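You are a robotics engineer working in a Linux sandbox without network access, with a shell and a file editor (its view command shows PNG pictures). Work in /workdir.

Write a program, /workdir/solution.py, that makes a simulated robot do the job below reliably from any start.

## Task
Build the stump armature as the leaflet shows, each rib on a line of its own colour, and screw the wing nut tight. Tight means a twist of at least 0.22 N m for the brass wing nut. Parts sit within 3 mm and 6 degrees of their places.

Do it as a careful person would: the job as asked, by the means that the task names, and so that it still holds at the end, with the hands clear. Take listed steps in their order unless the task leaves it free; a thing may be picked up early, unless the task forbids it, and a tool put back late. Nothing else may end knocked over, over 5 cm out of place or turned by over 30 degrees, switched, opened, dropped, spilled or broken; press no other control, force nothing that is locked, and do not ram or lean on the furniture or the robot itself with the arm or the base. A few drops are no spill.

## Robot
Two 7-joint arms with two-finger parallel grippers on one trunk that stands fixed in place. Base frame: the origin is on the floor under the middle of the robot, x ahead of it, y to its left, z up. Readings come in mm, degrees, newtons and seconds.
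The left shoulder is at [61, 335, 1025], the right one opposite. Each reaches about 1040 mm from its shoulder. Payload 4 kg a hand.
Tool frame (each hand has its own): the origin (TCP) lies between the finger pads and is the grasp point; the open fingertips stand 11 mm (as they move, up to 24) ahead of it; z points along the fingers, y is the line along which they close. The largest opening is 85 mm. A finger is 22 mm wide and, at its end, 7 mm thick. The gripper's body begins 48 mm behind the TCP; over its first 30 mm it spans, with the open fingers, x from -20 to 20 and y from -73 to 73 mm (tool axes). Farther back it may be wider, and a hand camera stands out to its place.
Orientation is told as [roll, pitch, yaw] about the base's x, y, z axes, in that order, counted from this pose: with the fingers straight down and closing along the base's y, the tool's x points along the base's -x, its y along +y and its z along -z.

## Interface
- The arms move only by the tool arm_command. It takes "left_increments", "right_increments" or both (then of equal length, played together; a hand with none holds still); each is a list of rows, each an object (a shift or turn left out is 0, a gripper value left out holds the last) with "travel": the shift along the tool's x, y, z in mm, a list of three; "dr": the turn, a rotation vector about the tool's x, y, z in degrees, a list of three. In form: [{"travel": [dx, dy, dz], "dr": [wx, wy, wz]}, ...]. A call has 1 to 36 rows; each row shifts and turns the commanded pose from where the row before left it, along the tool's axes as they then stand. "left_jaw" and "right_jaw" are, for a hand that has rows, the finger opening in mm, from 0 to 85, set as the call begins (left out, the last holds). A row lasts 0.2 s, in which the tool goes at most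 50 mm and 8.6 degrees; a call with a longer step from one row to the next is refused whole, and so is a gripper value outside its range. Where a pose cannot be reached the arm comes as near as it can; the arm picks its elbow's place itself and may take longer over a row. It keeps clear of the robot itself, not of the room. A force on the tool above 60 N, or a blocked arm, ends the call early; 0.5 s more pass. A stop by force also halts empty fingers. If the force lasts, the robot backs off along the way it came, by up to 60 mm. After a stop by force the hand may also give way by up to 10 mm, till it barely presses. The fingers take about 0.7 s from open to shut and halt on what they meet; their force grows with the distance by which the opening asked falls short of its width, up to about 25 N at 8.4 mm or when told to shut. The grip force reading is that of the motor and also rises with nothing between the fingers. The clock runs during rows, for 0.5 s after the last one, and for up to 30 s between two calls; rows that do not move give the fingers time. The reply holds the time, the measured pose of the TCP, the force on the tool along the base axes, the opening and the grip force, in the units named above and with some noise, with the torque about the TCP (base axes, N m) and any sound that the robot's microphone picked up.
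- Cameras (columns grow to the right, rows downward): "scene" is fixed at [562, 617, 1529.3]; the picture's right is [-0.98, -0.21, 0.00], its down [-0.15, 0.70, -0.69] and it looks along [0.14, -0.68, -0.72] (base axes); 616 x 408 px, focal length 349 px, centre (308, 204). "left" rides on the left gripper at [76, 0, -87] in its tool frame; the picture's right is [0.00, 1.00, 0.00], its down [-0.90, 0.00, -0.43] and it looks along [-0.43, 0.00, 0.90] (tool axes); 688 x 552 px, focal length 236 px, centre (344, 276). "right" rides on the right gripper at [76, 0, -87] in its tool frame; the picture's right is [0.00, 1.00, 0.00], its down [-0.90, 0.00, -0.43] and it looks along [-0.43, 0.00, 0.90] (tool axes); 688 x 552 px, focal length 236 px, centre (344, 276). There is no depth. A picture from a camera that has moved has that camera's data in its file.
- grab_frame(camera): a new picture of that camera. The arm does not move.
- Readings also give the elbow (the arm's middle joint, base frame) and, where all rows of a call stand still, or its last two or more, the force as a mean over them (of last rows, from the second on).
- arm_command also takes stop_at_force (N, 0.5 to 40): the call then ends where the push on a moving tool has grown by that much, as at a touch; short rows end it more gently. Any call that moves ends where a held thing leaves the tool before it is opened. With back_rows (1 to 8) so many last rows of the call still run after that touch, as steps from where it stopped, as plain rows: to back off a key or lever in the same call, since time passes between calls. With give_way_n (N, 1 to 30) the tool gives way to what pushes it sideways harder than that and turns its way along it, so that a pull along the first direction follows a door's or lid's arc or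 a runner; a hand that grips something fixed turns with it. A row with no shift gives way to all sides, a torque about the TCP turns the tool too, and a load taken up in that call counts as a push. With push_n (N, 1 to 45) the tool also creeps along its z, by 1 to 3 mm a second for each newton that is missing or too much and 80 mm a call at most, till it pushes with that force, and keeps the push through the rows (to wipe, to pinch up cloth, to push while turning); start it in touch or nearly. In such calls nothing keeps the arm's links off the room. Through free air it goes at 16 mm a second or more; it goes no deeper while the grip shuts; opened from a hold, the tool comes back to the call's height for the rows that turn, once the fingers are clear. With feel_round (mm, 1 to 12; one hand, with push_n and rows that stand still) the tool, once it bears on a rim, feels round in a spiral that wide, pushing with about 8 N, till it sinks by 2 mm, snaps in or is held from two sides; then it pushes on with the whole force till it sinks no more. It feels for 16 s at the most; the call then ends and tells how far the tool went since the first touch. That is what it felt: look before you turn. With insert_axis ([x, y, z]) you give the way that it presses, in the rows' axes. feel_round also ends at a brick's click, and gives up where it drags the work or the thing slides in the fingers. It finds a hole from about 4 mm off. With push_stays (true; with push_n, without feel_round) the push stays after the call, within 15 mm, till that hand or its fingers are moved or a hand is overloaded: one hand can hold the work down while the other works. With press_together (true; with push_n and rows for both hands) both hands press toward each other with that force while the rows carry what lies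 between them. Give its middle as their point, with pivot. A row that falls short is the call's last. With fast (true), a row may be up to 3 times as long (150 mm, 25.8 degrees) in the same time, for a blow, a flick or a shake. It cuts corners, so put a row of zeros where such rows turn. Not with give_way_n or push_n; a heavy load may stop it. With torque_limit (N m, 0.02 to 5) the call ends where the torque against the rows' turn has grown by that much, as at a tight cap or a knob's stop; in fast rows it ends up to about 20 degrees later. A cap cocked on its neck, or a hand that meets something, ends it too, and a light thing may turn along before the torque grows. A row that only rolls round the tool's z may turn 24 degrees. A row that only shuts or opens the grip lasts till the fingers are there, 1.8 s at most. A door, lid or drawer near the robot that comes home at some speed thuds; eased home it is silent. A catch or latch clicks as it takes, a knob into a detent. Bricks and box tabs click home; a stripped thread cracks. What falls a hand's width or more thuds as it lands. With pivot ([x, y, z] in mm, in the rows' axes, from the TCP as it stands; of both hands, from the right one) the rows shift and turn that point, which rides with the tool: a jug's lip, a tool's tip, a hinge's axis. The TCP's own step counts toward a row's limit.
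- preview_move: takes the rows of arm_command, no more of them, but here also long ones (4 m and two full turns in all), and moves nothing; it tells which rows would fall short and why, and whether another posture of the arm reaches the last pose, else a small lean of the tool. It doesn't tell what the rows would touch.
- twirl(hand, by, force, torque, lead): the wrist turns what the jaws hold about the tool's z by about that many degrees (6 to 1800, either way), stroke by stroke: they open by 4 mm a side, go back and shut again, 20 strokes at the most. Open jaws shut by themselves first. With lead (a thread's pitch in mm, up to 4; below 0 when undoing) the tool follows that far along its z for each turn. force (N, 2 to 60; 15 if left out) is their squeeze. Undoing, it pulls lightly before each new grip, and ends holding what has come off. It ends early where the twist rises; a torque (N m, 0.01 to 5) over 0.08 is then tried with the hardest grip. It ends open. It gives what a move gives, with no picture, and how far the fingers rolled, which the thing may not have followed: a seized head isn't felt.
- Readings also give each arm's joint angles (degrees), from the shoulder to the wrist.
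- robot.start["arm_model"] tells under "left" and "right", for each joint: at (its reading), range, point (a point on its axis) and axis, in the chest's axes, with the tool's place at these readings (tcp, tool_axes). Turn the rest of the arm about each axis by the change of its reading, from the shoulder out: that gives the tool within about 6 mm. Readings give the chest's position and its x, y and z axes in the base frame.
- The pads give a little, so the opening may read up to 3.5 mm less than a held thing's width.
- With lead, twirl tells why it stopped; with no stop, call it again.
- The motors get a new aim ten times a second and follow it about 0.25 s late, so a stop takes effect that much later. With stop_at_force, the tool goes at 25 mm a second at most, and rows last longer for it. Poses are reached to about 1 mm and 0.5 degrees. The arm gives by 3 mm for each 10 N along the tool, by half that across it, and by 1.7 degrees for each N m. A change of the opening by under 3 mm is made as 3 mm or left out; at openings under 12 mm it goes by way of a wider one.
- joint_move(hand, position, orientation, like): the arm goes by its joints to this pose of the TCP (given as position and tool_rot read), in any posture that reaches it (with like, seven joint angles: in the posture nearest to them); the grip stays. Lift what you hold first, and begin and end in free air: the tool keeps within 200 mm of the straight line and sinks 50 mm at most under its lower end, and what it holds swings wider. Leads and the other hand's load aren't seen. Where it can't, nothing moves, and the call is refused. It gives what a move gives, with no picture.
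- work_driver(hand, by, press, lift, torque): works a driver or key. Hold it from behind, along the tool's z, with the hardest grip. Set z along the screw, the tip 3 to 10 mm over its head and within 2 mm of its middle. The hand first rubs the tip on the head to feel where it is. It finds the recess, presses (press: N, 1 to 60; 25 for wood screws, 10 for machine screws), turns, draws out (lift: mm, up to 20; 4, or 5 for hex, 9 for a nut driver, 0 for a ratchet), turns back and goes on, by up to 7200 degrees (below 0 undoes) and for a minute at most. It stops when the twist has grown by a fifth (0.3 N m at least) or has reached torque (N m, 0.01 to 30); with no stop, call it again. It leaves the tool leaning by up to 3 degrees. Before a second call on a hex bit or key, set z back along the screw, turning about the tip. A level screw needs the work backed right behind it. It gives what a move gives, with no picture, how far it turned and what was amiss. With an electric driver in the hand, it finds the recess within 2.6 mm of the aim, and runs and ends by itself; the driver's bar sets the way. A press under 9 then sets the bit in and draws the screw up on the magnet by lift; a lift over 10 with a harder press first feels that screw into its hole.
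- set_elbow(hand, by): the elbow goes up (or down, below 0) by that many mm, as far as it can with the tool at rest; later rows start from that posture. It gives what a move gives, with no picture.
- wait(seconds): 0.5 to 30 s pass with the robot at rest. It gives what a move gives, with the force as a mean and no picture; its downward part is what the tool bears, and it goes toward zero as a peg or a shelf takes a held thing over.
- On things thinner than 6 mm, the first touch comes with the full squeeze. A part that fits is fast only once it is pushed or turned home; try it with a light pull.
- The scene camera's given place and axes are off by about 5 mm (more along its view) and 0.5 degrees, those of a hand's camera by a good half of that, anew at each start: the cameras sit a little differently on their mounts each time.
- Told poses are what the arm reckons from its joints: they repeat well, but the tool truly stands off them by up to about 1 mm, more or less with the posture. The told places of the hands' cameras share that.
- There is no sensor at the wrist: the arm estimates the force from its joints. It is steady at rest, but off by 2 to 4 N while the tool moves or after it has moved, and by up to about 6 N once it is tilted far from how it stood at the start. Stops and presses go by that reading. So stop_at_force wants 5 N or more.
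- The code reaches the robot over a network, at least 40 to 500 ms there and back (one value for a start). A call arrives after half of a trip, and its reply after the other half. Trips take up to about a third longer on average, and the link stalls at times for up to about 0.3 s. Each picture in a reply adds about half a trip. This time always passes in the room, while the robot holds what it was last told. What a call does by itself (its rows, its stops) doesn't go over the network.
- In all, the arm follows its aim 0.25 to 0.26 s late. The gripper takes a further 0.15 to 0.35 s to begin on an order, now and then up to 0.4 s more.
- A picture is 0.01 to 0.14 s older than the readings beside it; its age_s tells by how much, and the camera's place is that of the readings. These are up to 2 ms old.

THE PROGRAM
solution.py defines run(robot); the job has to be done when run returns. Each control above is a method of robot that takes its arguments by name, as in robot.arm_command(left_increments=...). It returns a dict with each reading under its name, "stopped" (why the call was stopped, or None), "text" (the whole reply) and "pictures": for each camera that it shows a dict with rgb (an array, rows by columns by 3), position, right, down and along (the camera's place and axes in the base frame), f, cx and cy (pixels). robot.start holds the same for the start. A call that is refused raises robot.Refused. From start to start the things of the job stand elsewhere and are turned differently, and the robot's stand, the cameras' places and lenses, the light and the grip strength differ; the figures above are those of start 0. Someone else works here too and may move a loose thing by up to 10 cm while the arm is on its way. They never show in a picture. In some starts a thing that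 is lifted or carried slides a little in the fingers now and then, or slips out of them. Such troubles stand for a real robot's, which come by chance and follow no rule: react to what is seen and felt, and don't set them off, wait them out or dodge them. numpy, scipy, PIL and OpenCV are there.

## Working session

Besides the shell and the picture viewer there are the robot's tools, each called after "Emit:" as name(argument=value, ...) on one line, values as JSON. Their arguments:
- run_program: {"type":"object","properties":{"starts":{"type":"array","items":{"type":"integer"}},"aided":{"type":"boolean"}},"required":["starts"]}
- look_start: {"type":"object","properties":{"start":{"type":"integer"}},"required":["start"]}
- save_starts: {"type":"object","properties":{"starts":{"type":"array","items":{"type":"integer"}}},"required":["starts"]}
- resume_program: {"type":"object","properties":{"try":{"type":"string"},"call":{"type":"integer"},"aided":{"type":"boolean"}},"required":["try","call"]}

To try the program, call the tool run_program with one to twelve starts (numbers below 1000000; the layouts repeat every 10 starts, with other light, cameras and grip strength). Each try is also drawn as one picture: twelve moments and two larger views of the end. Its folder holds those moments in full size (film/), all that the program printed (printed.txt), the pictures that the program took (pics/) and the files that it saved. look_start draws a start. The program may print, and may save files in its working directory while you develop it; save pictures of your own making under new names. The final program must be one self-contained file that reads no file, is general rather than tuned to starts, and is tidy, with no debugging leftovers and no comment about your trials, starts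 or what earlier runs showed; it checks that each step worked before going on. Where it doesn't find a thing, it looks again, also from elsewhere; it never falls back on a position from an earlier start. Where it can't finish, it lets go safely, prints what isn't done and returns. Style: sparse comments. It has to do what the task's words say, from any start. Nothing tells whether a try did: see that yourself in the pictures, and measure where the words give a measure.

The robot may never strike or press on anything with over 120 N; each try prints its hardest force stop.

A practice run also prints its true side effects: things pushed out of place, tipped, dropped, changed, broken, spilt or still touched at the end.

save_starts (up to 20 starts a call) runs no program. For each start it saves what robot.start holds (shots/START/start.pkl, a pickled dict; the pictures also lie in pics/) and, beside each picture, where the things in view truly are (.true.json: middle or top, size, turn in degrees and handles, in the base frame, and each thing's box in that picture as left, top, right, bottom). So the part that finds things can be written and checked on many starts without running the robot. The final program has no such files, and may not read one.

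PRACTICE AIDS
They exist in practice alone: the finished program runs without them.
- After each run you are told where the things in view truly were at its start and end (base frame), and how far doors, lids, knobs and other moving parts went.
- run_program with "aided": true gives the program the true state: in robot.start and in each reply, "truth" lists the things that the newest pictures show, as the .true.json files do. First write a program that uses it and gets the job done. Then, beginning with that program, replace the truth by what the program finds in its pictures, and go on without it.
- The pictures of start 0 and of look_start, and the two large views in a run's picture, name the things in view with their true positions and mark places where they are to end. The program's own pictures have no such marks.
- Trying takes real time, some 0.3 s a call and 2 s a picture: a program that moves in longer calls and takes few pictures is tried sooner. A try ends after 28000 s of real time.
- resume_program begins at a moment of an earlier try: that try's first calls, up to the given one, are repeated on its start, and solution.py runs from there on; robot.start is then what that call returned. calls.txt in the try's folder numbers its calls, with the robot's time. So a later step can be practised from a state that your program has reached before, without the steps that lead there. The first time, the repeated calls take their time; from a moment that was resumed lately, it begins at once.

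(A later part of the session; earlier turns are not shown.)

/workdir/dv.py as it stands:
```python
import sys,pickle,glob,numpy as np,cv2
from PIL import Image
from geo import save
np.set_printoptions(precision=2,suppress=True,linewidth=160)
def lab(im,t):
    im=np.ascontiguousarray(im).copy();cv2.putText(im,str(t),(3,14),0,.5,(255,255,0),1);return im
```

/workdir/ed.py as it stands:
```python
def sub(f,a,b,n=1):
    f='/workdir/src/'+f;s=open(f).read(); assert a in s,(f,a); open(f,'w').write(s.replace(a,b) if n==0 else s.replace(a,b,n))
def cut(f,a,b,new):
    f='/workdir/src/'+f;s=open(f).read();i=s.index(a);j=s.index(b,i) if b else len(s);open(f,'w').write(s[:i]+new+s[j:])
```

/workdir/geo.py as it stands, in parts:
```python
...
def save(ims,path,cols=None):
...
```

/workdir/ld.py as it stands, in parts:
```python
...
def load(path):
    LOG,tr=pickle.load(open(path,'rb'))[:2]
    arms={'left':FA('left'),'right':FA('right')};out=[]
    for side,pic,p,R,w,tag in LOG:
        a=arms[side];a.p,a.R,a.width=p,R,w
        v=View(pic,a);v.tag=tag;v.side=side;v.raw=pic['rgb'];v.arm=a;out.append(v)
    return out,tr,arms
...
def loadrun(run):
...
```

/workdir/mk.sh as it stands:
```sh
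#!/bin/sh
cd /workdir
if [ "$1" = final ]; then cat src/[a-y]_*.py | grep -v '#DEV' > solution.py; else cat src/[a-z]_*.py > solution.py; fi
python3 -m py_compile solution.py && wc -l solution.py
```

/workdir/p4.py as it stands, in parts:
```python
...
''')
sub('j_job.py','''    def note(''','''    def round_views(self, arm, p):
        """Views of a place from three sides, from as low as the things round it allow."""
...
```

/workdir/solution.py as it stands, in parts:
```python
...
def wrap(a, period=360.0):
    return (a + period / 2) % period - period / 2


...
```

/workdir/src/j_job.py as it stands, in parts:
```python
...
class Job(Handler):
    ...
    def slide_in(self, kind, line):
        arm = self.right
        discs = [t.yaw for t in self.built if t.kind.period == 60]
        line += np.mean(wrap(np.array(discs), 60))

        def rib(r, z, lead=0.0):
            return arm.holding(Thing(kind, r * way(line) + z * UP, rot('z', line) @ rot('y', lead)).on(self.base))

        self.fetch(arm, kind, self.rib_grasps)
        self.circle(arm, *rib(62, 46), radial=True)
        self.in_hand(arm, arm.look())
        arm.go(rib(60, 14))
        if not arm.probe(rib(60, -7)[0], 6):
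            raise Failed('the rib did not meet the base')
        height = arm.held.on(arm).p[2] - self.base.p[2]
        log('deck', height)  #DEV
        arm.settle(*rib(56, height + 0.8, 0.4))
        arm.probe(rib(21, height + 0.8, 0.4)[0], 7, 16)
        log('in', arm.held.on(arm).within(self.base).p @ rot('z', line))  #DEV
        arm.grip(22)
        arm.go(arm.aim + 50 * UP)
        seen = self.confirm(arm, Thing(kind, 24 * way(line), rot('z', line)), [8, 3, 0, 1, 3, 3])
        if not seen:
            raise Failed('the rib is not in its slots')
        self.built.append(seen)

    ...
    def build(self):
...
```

Emit:
run_program(starts=[20,21,22,23,24,25,26,27], aided=true)

```text
start 20: the program crashed; ended at 41 s after 17 calls; force stops 0; side effects: ar rib0 is still touched; picture: runs/017_start20/film.png
truly, at the start (base frame, mm): armature base middle [673.0, -114.0, 834.0], turned -81.0 degrees; large slotted disc middle [610.0, 103.0, 752.0], turned -88.0 degrees; spacer tube middle [706.0, 210.0, 750.0], turned -76.0 degrees; small slotted disc middle [607.0, 262.0, 752.0], turned -55.0 degrees; spacer tube middle [719.0, 265.0, 750.0], turned -106.0 degrees; small slotted disc middle [780.0, 89.0, 752.0], turned -32.0 degrees; spacer tube middle [667.0, 358.0, 750.0], turned -82.0 degrees; red root rib middle [754.0, -302.0, 811.0], turned -1.0 degrees; blue branch rib middle [749.0, -440.0, 811.0], turned -1.0 degrees; red root rib middle [753.0, -348.0, 811.0], turned -1.0 degrees; blue branch rib middle [749.0, -486.0, 811.0], turned -1.0 degrees; red root rib middle [753.0, -394.0, 811.0], turned -1.0 degrees; blue branch rib middle [748.0, -532.0, 811.0], turned -1.0 degrees; branch stub middle [601.0, -273.0, 762.0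], turned -105.0 degrees; branch stub middle [608.0, -363.0, 762.0], turned -89.0 degrees; branch stub middle [608.0, -412.0, 762.0], turned -96.0 degrees
truly, at the end (base frame, mm): armature base middle [673.0, -114.0, 834.0], turned -81.0 degrees; large slotted disc middle [610.0, 103.0, 752.0], turned -88.0 degrees; spacer tube middle [706.0, 210.0, 750.0], turned -76.0 degrees; small slotted disc middle [607.0, 262.0, 752.0], turned -55.0 degrees; small slotted disc middle [780.0, 89.0, 752.0], turned -32.0 degrees; spacer tube middle [667.0, 358.0, 750.0], turned -82.0 degrees; red root rib middle [754.0, -303.0, 811.0], turned -1.0 degrees; blue branch rib middle [749.0, -440.0, 811.0], turned -1.0 degrees; red root rib middle [753.0, -348.0, 811.0], turned -1.0 degrees; blue branch rib middle [749.0, -486.0, 811.0], turned -1.0 degrees; red root rib middle [753.0, -394.0, 811.0], turned -1.0 degrees; blue branch rib middle [748.0, -532.0, 811.0], turned -1.0 degrees; branch stub middle [601.0, -273.0, 762.0], turned -105.0 degrees; branch stub middle [608.0, -363.0, 762.0], turned -89.0 degrees; branch stub middle [608.0, -412.0, 762.0], turned -96.0 degrees; crown ring middle [835.0, 236.0, 754.0], turned -95.0 degrees
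  return _methods._mean(a, axis=axis, dtype=dtype,
  ret = ret.dtype.type(ret / rcount)
Traceback (most recent call last):
  File "solution.py", line 1149, in run
    Job(robot).build()
    ~~~~~~~~~~~~~~~~^^
  File "solution.py", line 1244, in build
    for line in random.sample([0,120,240],2): case(r,'red',RED_RIB,self.slide_in,RED_RIB,line)
                                              ~~~~^^^^^^^^^^^^^^^^^^^^^^^^^^^^^^^^^^^^^^^^^^^^
  File "solution.py", line 1224, in case
    try: step(*a)
         ~~~~^^^^
  File "solution.py", line 990, in slide_in
    self.circle(arm, *rib(62, 46), radial=True)
    ~~~~~~~~~~~^^^^^^^^^^^^^^^^^^^^^^^^^^^^^^^^
  File "solution.py", line 906, in circle
    for a in np.linspace(first, last, int(abs(last - first) / 8) + 2)[:-1]:
                                      ~~~^^^^^^^^^^^^^^^^^^^^^^^
ValueError: cannot convert float NaN to integer

start 21: the program crashed; ended at 41 s after 17 calls; force stops 0; side effects: ar rib0 is still touched; picture: runs/017_start21/film.png
truly, at the start (base frame, mm): armature base middle [655.0, -108.0, 834.0], turned -84.0 degrees; large slotted disc middle [626.0, 97.0, 752.0], turned -92.0 degrees; spacer tube middle [674.0, 215.0, 750.0], turned -106.0 degrees; small slotted disc middle [578.0, 253.0, 752.0], turned -71.0 degrees; spacer tube middle [730.0, 220.0, 750.0], turned -98.0 degrees; small slotted disc middle [770.0, 108.0, 752.0], turned -69.0 degrees; spacer tube middle [618.0, 358.0, 750.0], turned -96.0 degrees; red root rib middle [769.0, -291.0, 811.0], turned -4.0 degrees; blue branch rib middle [756.0, -428.0, 811.0], turned -4.0 degrees; red root rib middle [765.0, -337.0, 811.0], turned -4.0 degrees; blue branch rib middle [752.0, -474.0, 811.0], turned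 -4.0 degrees; red root rib middle [762.0, -383.0, 811.0], turned -4.0 degrees; blue branch rib middle [749.0, -520.0, 811.0], turned -4.0 degrees; branch stub middle [582.0, -257.0, 762.0], turned -97.0 degrees; branch stub middle [632.0, -302.0, 762.0], turned -120.0 degrees; branch stub middle [662.0, -402.0, 762.0], turned -64.0 degrees
truly, at the end (base frame, mm): armature base middle [655.0, -108.0, 834.0], turned -84.0 degrees; large slotted disc middle [626.0, 97.0, 752.0], turned -92.0 degrees; spacer tube middle [674.0, 215.0, 750.0], turned -106.0 degrees; small slotted disc middle [578.0, 253.0, 752.0], turned -71.0 degrees; spacer tube middle [730.0, 220.0, 750.0], turned -98.0 degrees; small slotted disc middle [770.0, 108.0, 752.0], turned -69.0 degrees; spacer tube middle [618.0, 358.0, 750.0], turned -96.0 degrees; red root rib middle [769.0, -290.0, 811.0], turned -4.0 degrees; blue branch rib middle [756.0, -428.0, 811.0], turned -4.0 degrees; red root rib middle [765.0, -337.0, 811.0], turned -4.0 degrees; blue branch rib middle [752.0, -474.0, 811.0], turned -4.0 degrees; red root rib middle [762.0, -383.0, 811.0], turned -4.0 degrees; blue branch rib middle [749.0, -520.0, 811.0], turned -4.0 degrees; branch stub middle [582.0, -257.0, 762.0], turned -97.0 degrees; branch stub middle [632.0, -302.0, 762.0], turned -120.0 degrees; branch stub middle [662.0, -402.0, 762.0], turned -64.0 degrees
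  return _methods._mean(a, axis=axis, dtype=dtype,
  ret = ret.dtype.type(ret / rcount)
Traceback (most recent call last):
  File "solution.py", line 1149, in run
    Job(robot).build()
    ~~~~~~~~~~~~~~~~^^
  File "solution.py", line 1244, in build
    for line in random.sample([0,120,240],2): case(r,'red',RED_RIB,self.slide_in,RED_RIB,line)
                                              ~~~~^^^^^^^^^^^^^^^^^^^^^^^^^^^^^^^^^^^^^^^^^^^^
  File "solution.py", line 1224, in case
    try: step(*a)
         ~~~~^^^^
  File "solution.py", line 990, in slide_in
    self.circle(arm, *rib(62, 46), radial=True)
    ~~~~~~~~~~~^^^^^^^^^^^^^^^^^^^^^^^^^^^^^^^^
  File "solution.py", line 906, in circle
    for a in np.linspace(first, last, int(abs(last - first) / 8) + 2)[:-1]:
                                      ~~~^^^^^^^^^^^^^^^^^^^^^^^
ValueError: cannot convert float NaN to integer

start 22: the program crashed; ended at 46 s after 17 calls; force stops 0; side effects: ar rib0 is still touched; picture: runs/017_start22/film.png
truly, at the start (base frame, mm): armature base middle [683.0, -105.0, 834.0], turned -93.0 degrees; large slotted disc middle [606.0, 95.0, 752.0], turned -86.0 degrees; spacer tube middle [836.0, 81.0, 750.0], turned -96.0 degrees; small slotted disc middle [637.0, 278.0, 752.0], turned -60.0 degrees; spacer tube middle [728.0, 255.0, 750.0], turned -90.0 degrees; small slotted disc middle [731.0, 96.0, 752.0], turned -90.0 degrees; spacer tube middle [746.0, 346.0, 750.0], turned -79.0 degrees; red root rib middle [741.0, -272.0, 811.0], turned -1.0 degrees; blue branch rib middle [735.0, -410.0, 811.0], turned -1.0 degrees; red root rib middle [740.0, -318.0, 811.0], turned -1.0 degrees; blue branch rib middle [734.0, -456.0, 811.0], turned -1.0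 degrees; red root rib middle [739.0, -364.0, 811.0], turned -1.0 degrees; blue branch rib middle [732.0, -502.0, 811.0], turned -1.0 degrees; branch stub middle [634.0, -250.0, 762.0], turned -84.0 degrees; branch stub middle [560.0, -315.0, 762.0], turned -69.0 degrees; branch stub middle [563.0, -430.0, 762.0], turned -107.0 degrees
truly, at the end (base frame, mm): armature base middle [683.0, -105.0, 834.0], turned -93.0 degrees; large slotted disc middle [606.0, 95.0, 752.0], turned -86.0 degrees; spacer tube middle [836.0, 81.0, 750.0], turned -96.0 degrees; small slotted disc middle [637.0, 278.0, 752.0], turned -60.0 degrees; spacer tube middle [728.0, 255.0, 750.0], turned -90.0 degrees; small slotted disc middle [731.0, 96.0, 752.0], turned -90.0 degrees; spacer tube middle [746.0, 346.0, 750.0], turned -79.0 degrees; red root rib middle [741.0, -272.0, 811.0], turned -2.0 degrees; blue branch rib middle [735.0, -410.0, 811.0], turned -1.0 degrees; red root rib middle [740.0, -318.0, 811.0], turned -1.0 degrees; blue branch rib middle [734.0, -456.0, 811.0], turned -1.0 degrees; red root rib middle [739.0, -364.0, 811.0], turned -1.0 degrees; blue branch rib middle [732.0, -502.0, 811.0], turned -1.0 degrees; branch stub middle [634.0, -250.0, 762.0], turned -84.0 degrees; branch stub middle [560.0, -315.0, 762.0], turned -69.0 degrees; branch stub middle [563.0, -430.0, 762.0], turned -107.0 degrees
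  return _methods._mean(a, axis=axis, dtype=dtype,
  ret = ret.dtype.type(ret / rcount)
Traceback (most recent call last):
  File "solution.py", line 1149, in run
    Job(robot).build()
    ~~~~~~~~~~~~~~~~^^
  File "solution.py", line 1244, in build
    for line in random.sample([0,120,240],2): case(r,'red',RED_RIB,self.slide_in,RED_RIB,line)
                                              ~~~~^^^^^^^^^^^^^^^^^^^^^^^^^^^^^^^^^^^^^^^^^^^^
  File "solution.py", line 1224, in case
    try: step(*a)
         ~~~~^^^^
  File "solution.py", line 990, in slide_in
    self.circle(arm, *rib(62, 46), radial=True)
    ~~~~~~~~~~~^^^^^^^^^^^^^^^^^^^^^^^^^^^^^^^^
  File "solution.py", line 906, in circle
    for a in np.linspace(first, last, int(abs(last - first) / 8) + 2)[:-1]:
                                      ~~~^^^^^^^^^^^^^^^^^^^^^^^
ValueError: cannot convert float NaN to integer

start 23: the program crashed; ended at 44 s after 17 calls; force stops 0; side effects: ar rib0 is still touched; picture: runs/017_start23/film.png
truly, at the start (base frame, mm): armature base middle [636.0, -103.0, 834.0], turned -98.0 degrees; large slotted disc middle [641.0, 105.0, 752.0], turned -90.0 degrees; spacer tube middle [728.0, 204.0, 750.0], turned -85.0 degrees; small slotted disc middle [625.0, 279.0, 752.0], turned -59.0 degrees; spacer tube middle [724.0, 247.0, 750.0], turned -88.0 degrees; small slotted disc middle [786.0, 104.0, 752.0], turned -52.0 degrees; spacer tube middle [770.0, 346.0, 750.0], turned -70.0 degrees; red root rib middle [744.0, -325.0, 811.0], turned 1.0 degrees; blue branch rib middle [744.0, -463.0, 811.0], turned 1.0 degrees; red root rib middle [745.0, -371.0, 811.0], turned 1.0 degrees; blue branch rib middle [744.0, -509.0, 811.0], turned 1.0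 degrees; red root rib middle [746.0, -417.0, 811.0], turned 1.0 degrees; blue branch rib middle [745.0, -555.0, 811.0], turned 1.0 degrees; branch stub middle [632.0, -268.0, 762.0], turned -101.0 degrees; branch stub middle [582.0, -334.0, 762.0], turned -71.0 degrees; branch stub middle [647.0, -394.0, 762.0], turned -124.0 degrees
truly, at the end (base frame, mm): armature base middle [636.0, -103.0, 834.0], turned -98.0 degrees; large slotted disc middle [641.0, 105.0, 752.0], turned -90.0 degrees; spacer tube middle [728.0, 204.0, 750.0], turned -85.0 degrees; small slotted disc middle [625.0, 279.0, 752.0], turned -59.0 degrees; spacer tube middle [724.0, 247.0, 750.0], turned -88.0 degrees; small slotted disc middle [786.0, 104.0, 752.0], turned -52.0 degrees; spacer tube middle [770.0, 346.0, 750.0], turned -70.0 degrees; red root rib middle [744.0, -324.0, 811.0], turned 1.0 degrees; blue branch rib middle [744.0, -463.0, 811.0], turned 1.0 degrees; red root rib middle [745.0, -371.0, 811.0], turned 1.0 degrees; blue branch rib middle [744.0, -509.0, 811.0], turned 1.0 degrees; red root rib middle [746.0, -417.0, 811.0], turned 1.0 degrees; blue branch rib middle [745.0, -555.0, 811.0], turned 1.0 degrees; branch stub middle [632.0, -268.0, 762.0], turned -101.0 degrees; branch stub middle [582.0, -334.0, 762.0], turned -71.0 degrees; branch stub middle [647.0, -394.0, 762.0], turned -124.0 degrees
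  return _methods._mean(a, axis=axis, dtype=dtype,
  ret = ret.dtype.type(ret / rcount)
Traceback (most recent call last):
  File "solution.py", line 1149, in run
    Job(robot).build()
    ~~~~~~~~~~~~~~~~^^
  File "solution.py", line 1244, in build
    for line in random.sample([0,120,240],2): case(r,'red',RED_RIB,self.slide_in,RED_RIB,line)
                                              ~~~~^^^^^^^^^^^^^^^^^^^^^^^^^^^^^^^^^^^^^^^^^^^^
  File "solution.py", line 1224, in case
    try: step(*a)
         ~~~~^^^^
  File "solution.py", line 990, in slide_in
    self.circle(arm, *rib(62, 46), radial=True)
    ~~~~~~~~~~~^^^^^^^^^^^^^^^^^^^^^^^^^^^^^^^^
  File "solution.py", line 906, in circle
    for a in np.linspace(first, last, int(abs(last - first) / 8) + 2)[:-1]:
                                      ~~~^^^^^^^^^^^^^^^^^^^^^^^
ValueError: cannot convert float NaN to integer

start 24: the program crashed; ended at 38 s after 17 calls; force stops 0; side effects: ar rib0 is still touched; picture: runs/017_start24/film.png
truly, at the start (base frame, mm): armature base middle [693.0, -113.0, 834.0], turned -86.0 degrees; large slotted disc middle [575.0, 90.0, 752.0], turned -76.0 degrees; spacer tube middle [745.0, 188.0, 750.0], turned -119.0 degrees; small slotted disc middle [634.0, 242.0, 752.0], turned -47.0 degrees; spacer tube middle [777.0, 265.0, 750.0], turned -82.0 degrees; small slotted disc middle [767.0, 86.0, 752.0], turned -73.0 degrees; spacer tube middle [657.0, 341.0, 750.0], turned -92.0 degrees; red root rib middle [769.0, -278.0, 811.0], turned -7.0 degrees; blue branch rib middle [750.0, -415.0, 811.0], turned -7.0 degrees; red root rib middle [764.0, -324.0, 811.0], turned -7.0 degrees; blue branch rib middle [744.0, -460.0, 811.0], turned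 -7.0 degrees; red root rib middle [758.0, -369.0, 811.0], turned -7.0 degrees; blue branch rib middle [739.0, -506.0, 811.0], turned -7.0 degrees; branch stub middle [572.0, -281.0, 762.0], turned -123.0 degrees; branch stub middle [520.0, -260.0, 762.0], turned -101.0 degrees; branch stub middle [654.0, -394.0, 762.0], turned -109.0 degrees
truly, at the end (base frame, mm): armature base middle [693.0, -113.0, 834.0], turned -86.0 degrees; large slotted disc middle [575.0, 90.0, 752.0], turned -76.0 degrees; spacer tube middle [745.0, 188.0, 750.0], turned -119.0 degrees; small slotted disc middle [634.0, 242.0, 752.0], turned -47.0 degrees; spacer tube middle [777.0, 265.0, 750.0], turned -82.0 degrees; small slotted disc middle [767.0, 86.0, 752.0], turned -73.0 degrees; spacer tube middle [657.0, 341.0, 750.0], turned -92.0 degrees; red root rib middle [769.0, -277.0, 811.0], turned -6.0 degrees; blue branch rib middle [750.0, -415.0, 811.0], turned -7.0 degrees; red root rib middle [764.0, -324.0, 811.0], turned -7.0 degrees; blue branch rib middle [744.0, -460.0, 811.0], turned -7.0 degrees; red root rib middle [758.0, -369.0, 811.0], turned -7.0 degrees; blue branch rib middle [739.0, -506.0, 811.0], turned -7.0 degrees; branch stub middle [572.0, -281.0, 762.0], turned -123.0 degrees; branch stub middle [520.0, -260.0, 762.0], turned -101.0 degrees; branch stub middle [654.0, -394.0, 762.0], turned -109.0 degrees
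  return _methods._mean(a, axis=axis, dtype=dtype,
  ret = ret.dtype.type(ret / rcount)
Traceback (most recent call last):
  File "solution.py", line 1149, in run
    Job(robot).build()
    ~~~~~~~~~~~~~~~~^^
  File "solution.py", line 1244, in build
    for line in random.sample([0,120,240],2): case(r,'red',RED_RIB,self.slide_in,RED_RIB,line)
                                              ~~~~^^^^^^^^^^^^^^^^^^^^^^^^^^^^^^^^^^^^^^^^^^^^
  File "solution.py", line 1224, in case
    try: step(*a)
         ~~~~^^^^
  File "solution.py", line 990, in slide_in
    self.circle(arm, *rib(62, 46), radial=True)
    ~~~~~~~~~~~^^^^^^^^^^^^^^^^^^^^^^^^^^^^^^^^
  File "solution.py", line 906, in circle
    for a in np.linspace(first, last, int(abs(last - first) / 8) + 2)[:-1]:
                                      ~~~^^^^^^^^^^^^^^^^^^^^^^^
ValueError: cannot convert float NaN to integer

start 25: the program crashed; ended at 45 s after 18 calls; force stops 0; side effects: ar rib0 is still touched; picture: runs/017_start25/film.png
truly, at the start (base frame, mm): armature base middle [647.0, -116.0, 834.0], turned -90.0 degrees; large slotted disc middle [577.0, 93.0, 752.0], turned -77.0 degrees; spacer tube middle [842.0, 120.0, 750.0], turned -103.0 degrees; small slotted disc middle [625.0, 244.0, 752.0], turned -65.0 degrees; spacer tube middle [732.0, 201.0, 750.0], turned -104.0 degrees; small slotted disc middle [750.0, 72.0, 752.0], turned -59.0 degrees; spacer tube middle [736.0, 317.0, 750.0], turned -84.0 degrees; red root rib middle [734.0, -302.0, 811.0], turned -1.0 degrees; blue branch rib middle [728.0, -440.0, 811.0], turned -1.0 degrees; red root rib middle [733.0, -348.0, 811.0], turned -1.0 degrees; blue branch rib middle [727.0, -486.0, 811.0], turned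 -1.0 degrees; red root rib middle [732.0, -394.0, 811.0], turned -1.0 degrees; blue branch rib middle [726.0, -532.0, 811.0], turned -1.0 degrees; branch stub middle [556.0, -296.0, 762.0], turned -76.0 degrees; branch stub middle [635.0, -316.0, 762.0], turned -79.0 degrees; branch stub middle [535.0, -385.0, 762.0], turned -125.0 degrees
truly, at the end (base frame, mm): armature base middle [647.0, -116.0, 834.0], turned -90.0 degrees; large slotted disc middle [577.0, 93.0, 752.0], turned -77.0 degrees; spacer tube middle [842.0, 120.0, 750.0], turned -103.0 degrees; small slotted disc middle [625.0, 244.0, 752.0], turned -65.0 degrees; spacer tube middle [732.0, 201.0, 750.0], turned -104.0 degrees; small slotted disc middle [750.0, 72.0, 752.0], turned -59.0 degrees; spacer tube middle [736.0, 317.0, 750.0], turned -84.0 degrees; red root rib middle [734.0, -303.0, 811.0], turned -1.0 degrees; blue branch rib middle [728.0, -440.0, 811.0], turned -1.0 degrees; red root rib middle [733.0, -348.0, 811.0], turned -1.0 degrees; blue branch rib middle [727.0, -486.0, 811.0], turned -1.0 degrees; red root rib middle [732.0, -394.0, 811.0], turned -1.0 degrees; blue branch rib middle [726.0, -532.0, 811.0], turned -1.0 degrees; branch stub middle [556.0, -296.0, 762.0], turned -76.0 degrees; branch stub middle [635.0, -316.0, 762.0], turned -79.0 degrees; branch stub middle [535.0, -385.0, 762.0], turned -125.0 degrees
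  return _methods._mean(a, axis=axis, dtype=dtype,
  ret = ret.dtype.type(ret / rcount)
Traceback (most recent call last):
  File "solution.py", line 1149, in run
    Job(robot).build()
    ~~~~~~~~~~~~~~~~^^
  File "solution.py", line 1244, in build
    for line in random.sample([0,120,240],2): case(r,'red',RED_RIB,self.slide_in,RED_RIB,line)
                                              ~~~~^^^^^^^^^^^^^^^^^^^^^^^^^^^^^^^^^^^^^^^^^^^^
  File "solution.py", line 1224, in case
    try: step(*a)
         ~~~~^^^^
  File "solution.py", line 990, in slide_in
    self.circle(arm, *rib(62, 46), radial=True)
    ~~~~~~~~~~~^^^^^^^^^^^^^^^^^^^^^^^^^^^^^^^^
  File "solution.py", line 906, in circle
    for a in np.linspace(first, last, int(abs(last - first) / 8) + 2)[:-1]:
                                      ~~~^^^^^^^^^^^^^^^^^^^^^^^
ValueError: cannot convert float NaN to integer

start 26: the program crashed; ended at 42 s after 18 calls; force stops 0; side effects: ar rib0 is still touched; picture: runs/017_start26/film.png
truly, at the start (base frame, mm): armature base middle [636.0, -107.0, 834.0], turned -81.0 degrees; large slotted disc middle [628.0, 97.0, 752.0], turned -94.0 degrees; spacer tube middle [708.0, 201.0, 750.0], turned -122.0 degrees; small slotted disc middle [580.0, 244.0, 752.0], turned -70.0 degrees; spacer tube middle [758.0, 195.0, 750.0], turned -77.0 degrees; small slotted disc middle [768.0, 100.0, 752.0], turned -48.0 degrees; spacer tube middle [707.0, 355.0, 750.0], turned -123.0 degrees; red root rib middle [780.0, -313.0, 811.0], turned -11.0 degrees; blue branch rib middle [751.0, -448.0, 811.0], turned -11.0 degrees; red root rib middle [771.0, -358.0, 811.0], turned -11.0 degrees; blue branch rib middle [743.0, -493.0, 811.0], turned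 -11.0 degrees; red root rib middle [763.0, -403.0, 811.0], turned -11.0 degrees; blue branch rib middle [734.0, -538.0, 811.0], turned -11.0 degrees; branch stub middle [566.0, -259.0, 762.0], turned -82.0 degrees; branch stub middle [542.0, -319.0, 762.0], turned -79.0 degrees; branch stub middle [606.0, -322.0, 762.0], turned -53.0 degrees
truly, at the end (base frame, mm): armature base middle [636.0, -107.0, 834.0], turned -81.0 degrees; large slotted disc middle [628.0, 97.0, 752.0], turned -94.0 degrees; spacer tube middle [708.0, 201.0, 750.0], turned -122.0 degrees; small slotted disc middle [580.0, 244.0, 752.0], turned -70.0 degrees; spacer tube middle [758.0, 195.0, 750.0], turned -77.0 degrees; small slotted disc middle [768.0, 100.0, 752.0], turned -48.0 degrees; spacer tube middle [707.0, 355.0, 750.0], turned -123.0 degrees; red root rib middle [780.0, -313.0, 811.0], turned -10.0 degrees; blue branch rib middle [751.0, -448.0, 811.0], turned -11.0 degrees; red root rib middle [771.0, -358.0, 811.0], turned -11.0 degrees; blue branch rib middle [743.0, -493.0, 811.0], turned -11.0 degrees; red root rib middle [763.0, -403.0, 811.0], turned -11.0 degrees; blue branch rib middle [734.0, -538.0, 811.0], turned -11.0 degrees; branch stub middle [566.0, -259.0, 762.0], turned -82.0 degrees; branch stub middle [542.0, -319.0, 762.0], turned -79.0 degrees; branch stub middle [606.0, -322.0, 762.0], turned -53.0 degrees
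  return _methods._mean(a, axis=axis, dtype=dtype,
  ret = ret.dtype.type(ret / rcount)
Traceback (most recent call last):
  File "solution.py", line 1149, in run
    Job(robot).build()
    ~~~~~~~~~~~~~~~~^^
  File "solution.py", line 1244, in build
    for line in random.sample([0,120,240],2): case(r,'red',RED_RIB,self.slide_in,RED_RIB,line)
                                              ~~~~^^^^^^^^^^^^^^^^^^^^^^^^^^^^^^^^^^^^^^^^^^^^
  File "solution.py", line 1224, in case
    try: step(*a)
         ~~~~^^^^
  File "solution.py", line 990, in slide_in
    self.circle(arm, *rib(62, 46), radial=True)
    ~~~~~~~~~~~^^^^^^^^^^^^^^^^^^^^^^^^^^^^^^^^
  File "solution.py", line 906, in circle
    for a in np.linspace(first, last, int(abs(last - first) / 8) + 2)[:-1]:
                                      ~~~^^^^^^^^^^^^^^^^^^^^^^^
ValueError: cannot convert float NaN to integer

start 27: the program crashed; ended at 40 s after 17 calls; force stops 0; side effects: ar rib0 is still touched; picture: runs/017_start27/film.png
truly, at the start (base frame, mm): armature base middle [661.0, -98.0, 834.0], turned -90.0 degrees; large slotted disc middle [618.0, 97.0, 752.0], turned -92.0 degrees; spacer tube middle [717.0, 202.0, 750.0], turned -108.0 degrees; small slotted disc middle [628.0, 275.0, 752.0], turned -71.0 degrees; spacer tube middle [723.0, 263.0, 750.0], turned -87.0 degrees; small slotted disc middle [804.0, 101.0, 752.0], turned -63.0 degrees; spacer tube middle [745.0, 336.0, 750.0], turned -103.0 degrees; red root rib middle [748.0, -303.0, 811.0], turned -4.0 degrees; blue branch rib middle [735.0, -440.0, 811.0], turned -4.0 degrees; red root rib middle [744.0, -349.0, 811.0], turned -4.0 degrees; blue branch rib middle [732.0, -486.0, 811.0], turned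 -4.0 degrees; red root rib middle [741.0, -395.0, 811.0], turned -4.0 degrees; blue branch rib middle [728.0, -532.0, 811.0], turned -4.0 degrees; branch stub middle [520.0, -269.0, 762.0], turned -118.0 degrees; branch stub middle [692.0, -238.0, 762.0], turned -92.0 degrees; branch stub middle [565.0, -383.0, 762.0], turned -91.0 degrees
truly, at the end (base frame, mm): armature base middle [661.0, -98.0, 834.0], turned -90.0 degrees; large slotted disc middle [618.0, 97.0, 752.0], turned -92.0 degrees; spacer tube middle [717.0, 202.0, 750.0], turned -108.0 degrees; small slotted disc middle [628.0, 275.0, 752.0], turned -71.0 degrees; spacer tube middle [723.0, 263.0, 750.0], turned -87.0 degrees; small slotted disc middle [804.0, 101.0, 752.0], turned -63.0 degrees; spacer tube middle [745.0, 336.0, 750.0], turned -103.0 degrees; red root rib middle [748.0, -302.0, 811.0], turned -3.0 degrees; blue branch rib middle [735.0, -440.0, 811.0], turned -4.0 degrees; red root rib middle [744.0, -349.0, 811.0], turned -4.0 degrees; blue branch rib middle [732.0, -486.0, 811.0], turned -4.0 degrees; red root rib middle [741.0, -395.0, 811.0], turned -4.0 degrees; blue branch rib middle [728.0, -532.0, 811.0], turned -4.0 degrees; branch stub middle [520.0, -269.0, 762.0], turned -118.0 degrees; branch stub middle [692.0, -238.0, 762.0], turned -92.0 degrees; branch stub middle [565.0, -383.0, 762.0], turned -91.0 degrees
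  return _methods._mean(a, axis=axis, dtype=dtype,
  ret = ret.dtype.type(ret / rcount)
Traceback (most recent call last):
  File "solution.py", line 1149, in run
    Job(robot).build()
    ~~~~~~~~~~~~~~~~^^
  File "solution.py", line 1244, in build
    for line in random.sample([0,120,240],2): case(r,'red',RED_RIB,self.slide_in,RED_RIB,line)
                                              ~~~~^^^^^^^^^^^^^^^^^^^^^^^^^^^^^^^^^^^^^^^^^^^^
  File "solution.py", line 1224, in case
    try: step(*a)
         ~~~~^^^^
  File "solution.py", line 990, in slide_in
    self.circle(arm, *rib(62, 46), radial=True)
    ~~~~~~~~~~~^^^^^^^^^^^^^^^^^^^^^^^^^^^^^^^^
  File "solution.py", line 906, in circle
    for a in np.linspace(first, last, int(abs(last - first) / 8) + 2)[:-1]:
                                      ~~~^^^^^^^^^^^^^^^^^^^^^^^
ValueError: cannot convert float NaN to integer
```

```bash
cd /workdir; python3 - <<'EOF'
from ed import *
sub('j_job.py',"line += np.mean(wrap(np.array(discs), 60))","line += np.sum(wrap(np.array(discs), 60)) / 3")
sub('j_job.py',"""        Job(robot).build()
""","""        Job(robot).build()
    except (ValueError, TypeError, AttributeError, IndexError, KeyError, NameError):  #DEV
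        import traceback; traceback.print_exc(file=_LOG); print('BUG')  #DEV
""")
EOF
./mk.sh; cat exp2.py >> solution.py
```

```text
1196 solution.py
```

Emit:
run_program(starts=[20,27], aided=true)

```text
start 20: the program ran to its end; ended at 195 s after 112 calls; force stops 0; side effects: none; picture: runs/018_start20/film.png
truly, at the start (base frame, mm): armature base middle [673.0, -114.0, 834.0], turned -81.0 degrees; large slotted disc middle [610.0, 103.0, 752.0], turned -88.0 degrees; spacer tube middle [706.0, 210.0, 750.0], turned -76.0 degrees; small slotted disc middle [607.0, 262.0, 752.0], turned -55.0 degrees; spacer tube middle [719.0, 265.0, 750.0], turned -106.0 degrees; small slotted disc middle [780.0, 89.0, 752.0], turned -32.0 degrees; spacer tube middle [667.0, 358.0, 750.0], turned -82.0 degrees; red root rib middle [754.0, -302.0, 811.0], turned -1.0 degrees; blue branch rib middle [749.0, -440.0, 811.0], turned -1.0 degrees; red root rib middle [753.0, -348.0, 811.0], turned -1.0 degrees; blue branch rib middle [749.0, -486.0, 811.0], turned -1.0 degrees; red root rib middle [753.0, -394.0, 811.0], turned -1.0 degrees; blue branch rib middle [748.0, -532.0, 811.0], turned -1.0 degrees; branch stub middle [601.0, -273.0, 762.0], turned -105.0 degrees; branch stub middle [608.0, -363.0, 762.0], turned -89.0 degrees; branch stub middle [608.0, -412.0, 762.0], turned -96.0 degrees
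truly, at the end (base frame, mm): armature base middle [673.0, -114.0, 834.0], turned -81.0 degrees; large slotted disc middle [610.0, 103.0, 752.0], turned -88.0 degrees; spacer tube middle [772.0, 39.0, 754.0], turned -92.0 degrees; small slotted disc middle [607.0, 262.0, 752.0], turned -55.0 degrees; spacer tube middle [719.0, 265.0, 750.0], turned -106.0 degrees; small slotted disc middle [780.0, 89.0, 752.0], turned -32.0 degrees; spacer tube middle [667.0, 358.0, 750.0], turned -82.0 degrees; red root rib middle [683.0, -295.0, 744.0], turned -17.0 degrees; blue branch rib middle [749.0, -440.0, 811.0], turned -1.0 degrees; red root rib middle [744.0, -312.0, 827.0], turned -21.0 degrees; blue branch rib middle [749.0, -486.0, 811.0], turned -1.0 degrees; red root rib middle [753.0, -394.0, 811.0], turned -1.0 degrees; blue branch rib middle [748.0, -532.0, 811.0], turned -1.0 degrees; branch stub middle [619.0, -280.0, 749.0], turned -150.0 degrees; branch stub middle [608.0, -363.0, 762.0], turned -89.0 degrees; branch stub middle [608.0, -412.0, 762.0], turned -96.0 degrees

start 27: the program ran to its end; ended at 192 s after 106 calls; force stops 0; side effects: none; picture: runs/018_start27/film.png
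truly, at the start (base frame, mm): armature base middle [661.0, -98.0, 834.0], turned -90.0 degrees; large slotted disc middle [618.0, 97.0, 752.0], turned -92.0 degrees; spacer tube middle [717.0, 202.0, 750.0], turned -108.0 degrees; small slotted disc middle [628.0, 275.0, 752.0], turned -71.0 degrees; spacer tube middle [723.0, 263.0, 750.0], turned -87.0 degrees; small slotted disc middle [804.0, 101.0, 752.0], turned -63.0 degrees; spacer tube middle [745.0, 336.0, 750.0], turned -103.0 degrees; red root rib middle [748.0, -303.0, 811.0], turned -4.0 degrees; blue branch rib middle [735.0, -440.0, 811.0], turned -4.0 degrees; red root rib middle [744.0, -349.0, 811.0], turned -4.0 degrees; blue branch rib middle [732.0, -486.0, 811.0], turned -4.0 degrees; red root rib middle [741.0, -395.0, 811.0], turned -4.0 degrees; blue branch rib middle [728.0, -532.0, 811.0], turned -4.0 degrees; branch stub middle [520.0, -269.0, 762.0], turned -118.0 degrees; branch stub middle [692.0, -238.0, 762.0], turned -92.0 degrees; branch stub middle [565.0, -383.0, 762.0], turned -91.0 degrees
truly, at the end (base frame, mm): armature base middle [661.0, -98.0, 834.0], turned -90.0 degrees; large slotted disc middle [618.0, 97.0, 752.0], turned -92.0 degrees; spacer tube middle [760.0, 39.0, 751.0], turned -130.0 degrees; small slotted disc middle [628.0, 275.0, 752.0], turned -71.0 degrees; spacer tube middle [698.0, 176.0, 750.0], turned -109.0 degrees; small slotted disc middle [804.0, 101.0, 752.0], turned -63.0 degrees; spacer tube middle [745.0, 336.0, 750.0], turned -103.0 degrees; red root rib middle [642.0, -294.0, 754.0], turned 5.0 degrees; blue branch rib middle [735.0, -440.0, 811.0], turned -4.0 degrees; red root rib middle [786.0, -262.0, 761.0], turned 55.0 degrees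; blue branch rib middle [732.0, -486.0, 811.0], turned -4.0 degrees; red root rib middle [741.0, -395.0, 811.0], turned -4.0 degrees; blue branch rib middle [728.0, -532.0, 811.0], turned -4.0 degrees; branch stub middle [520.0, -269.0, 762.0], turned -118.0 degrees; branch stub middle [565.0, -383.0, 762.0], turned -91.0 degrees; crown ring middle [824.0, 230.0, 754.0], turned -88.0 degrees
```

```bash
cd /workdir; grep -hE 'DROP|LANDED|AGAIN|Error' runs/018*/log.txt | cut -c1-220
```

```text
44 DROP red rib 7 [694.8, -185.9, 810.4]
44 AGAIN dropped
49 LANDED red [{'name': 'red root rib', 'centre': [683.0, -295.0, 744.0], 'size': [78.0, 9.0, 131.0], 'yaw': -17.0, 'tilt': 90, 'foot_top_z': [740.0, 749.0]}]
67 DROP red rib 5 [696.1, -246.8, 810.6]
67 AGAIN dropped
71 LANDED red [{'name': 'red root rib', 'centre': [744.0, -312.0, 827.0], 'size': [78.0, 9.0, 131.0], 'yaw': -21.0, 'tilt': 0, 'foot_top_z': [762.0, 893.0]}]
93 DROP wing nut 8 [670.1, -264.4, 871.9]
93 AGAIN dropped
98 LANDED nut []
113 DROP stub 11 [605.5, -243.8, 856.5]
113 AGAIN dropped
118 LANDED stub [{'name': 'branch stub', 'centre': [619.0, -280.0, 749.0], 'size': [19.0, 19.0, 45.0], 'yaw': -150.0, 'tilt': 90, 'foot_top_z': [737.0, 761.0]}]
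166 DROP spacer 9 [674.5, 36.2, 948.8]
166 AGAIN dropped
170 LANDED spacer [{'name': 'spacer tube', 'centre': [772.0, 39.0, 754.0], 'size': [24.0, 23.0, 20.0], 'yaw': -92.0, 'tilt': 148, 'foot_top_z': [738.0, 771.0]}]
190 DROP cap 11 [674.4, 36.2, 949.2]
190 AGAIN dropped
195 LANDED crown []
43 DROP red rib 11 [668.9, -158.7, 811.0]
43 AGAIN dropped
48 LANDED red [{'name': 'red root rib', 'centre': [642.0, -294.0, 754.0], 'size': [78.0, 9.0, 131.0], 'yaw': 6.0, 'tilt': 99, 'foot_top_z': [739.0, 770.0]}]
68 DROP red rib 15 [712.9, -129.5, 812.0]
68 AGAIN dropped
72 LANDED red [{'name': 'red root rib', 'centre': [786.0, -262.0, 761.0], 'size': [78.0, 9.0, 131.0], 'yaw': 55.0, 'tilt': 83, 'foot_top_z': [740.0, 782.0]}]
93 DROP wing nut 9 [660.1, -246.4, 910.2]
93 AGAIN dropped
99 LANDED nut []
104 AGAIN the stub has been moved
150 DROP spacer 8 [658.4, 52.3, 948.7]
150 AGAIN dropped
154 LANDED spacer [{'name': 'spacer tube', 'centre': [760.0, 39.0, 751.0], 'size': [24.0, 23.0, 20.0], 'yaw': -130.0, 'tilt': 90, 'foot_top_z': [736.0, 766.0]}]
180 DROP spacer 4 [681.0, 121.4, 794.7]
180 AGAIN dropped
184 LANDED spacer [{'name': 'spacer tube', 'centre': [698.0, 176.0, 750.0], 'size': [24.0, 23.0, 20.0], 'yaw': -109.0, 'tilt': 0, 'foot_top_z': [740.0, 760.0]}]
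```

```bash
cd /workdir; cat > t19.py <<'EOF'
from ld import *
import sys
from PIL import Image
ims=[]
for run in sys.argv[1:]:
    L=loadrun(run);cases,TR=pickle.load(open('runs/%s/cases.pkl'%run,'rb'))
    for c in cases:
        v=L[c['views'][0]]
        im=cv2.resize(v.raw[:480,24:664],(480,360),interpolation=cv2.INTER_AREA)
        cv2.putText(im,'%s %s %d'%(run[4:],c['kind'],v.n),(2,14),0,.5,(255,0,0),1);ims.append(im)
while len(ims)%4: ims.append(ims[0]*0)
Image.fromarray(np.vstack([np.hstack(ims[i:i+4]) for i in range(0,len(ims),4)])).save('v/a.jpg',quality=88)
EOF
python3 t19.py 018_start20 018_start27
```

```text
(no output)
```

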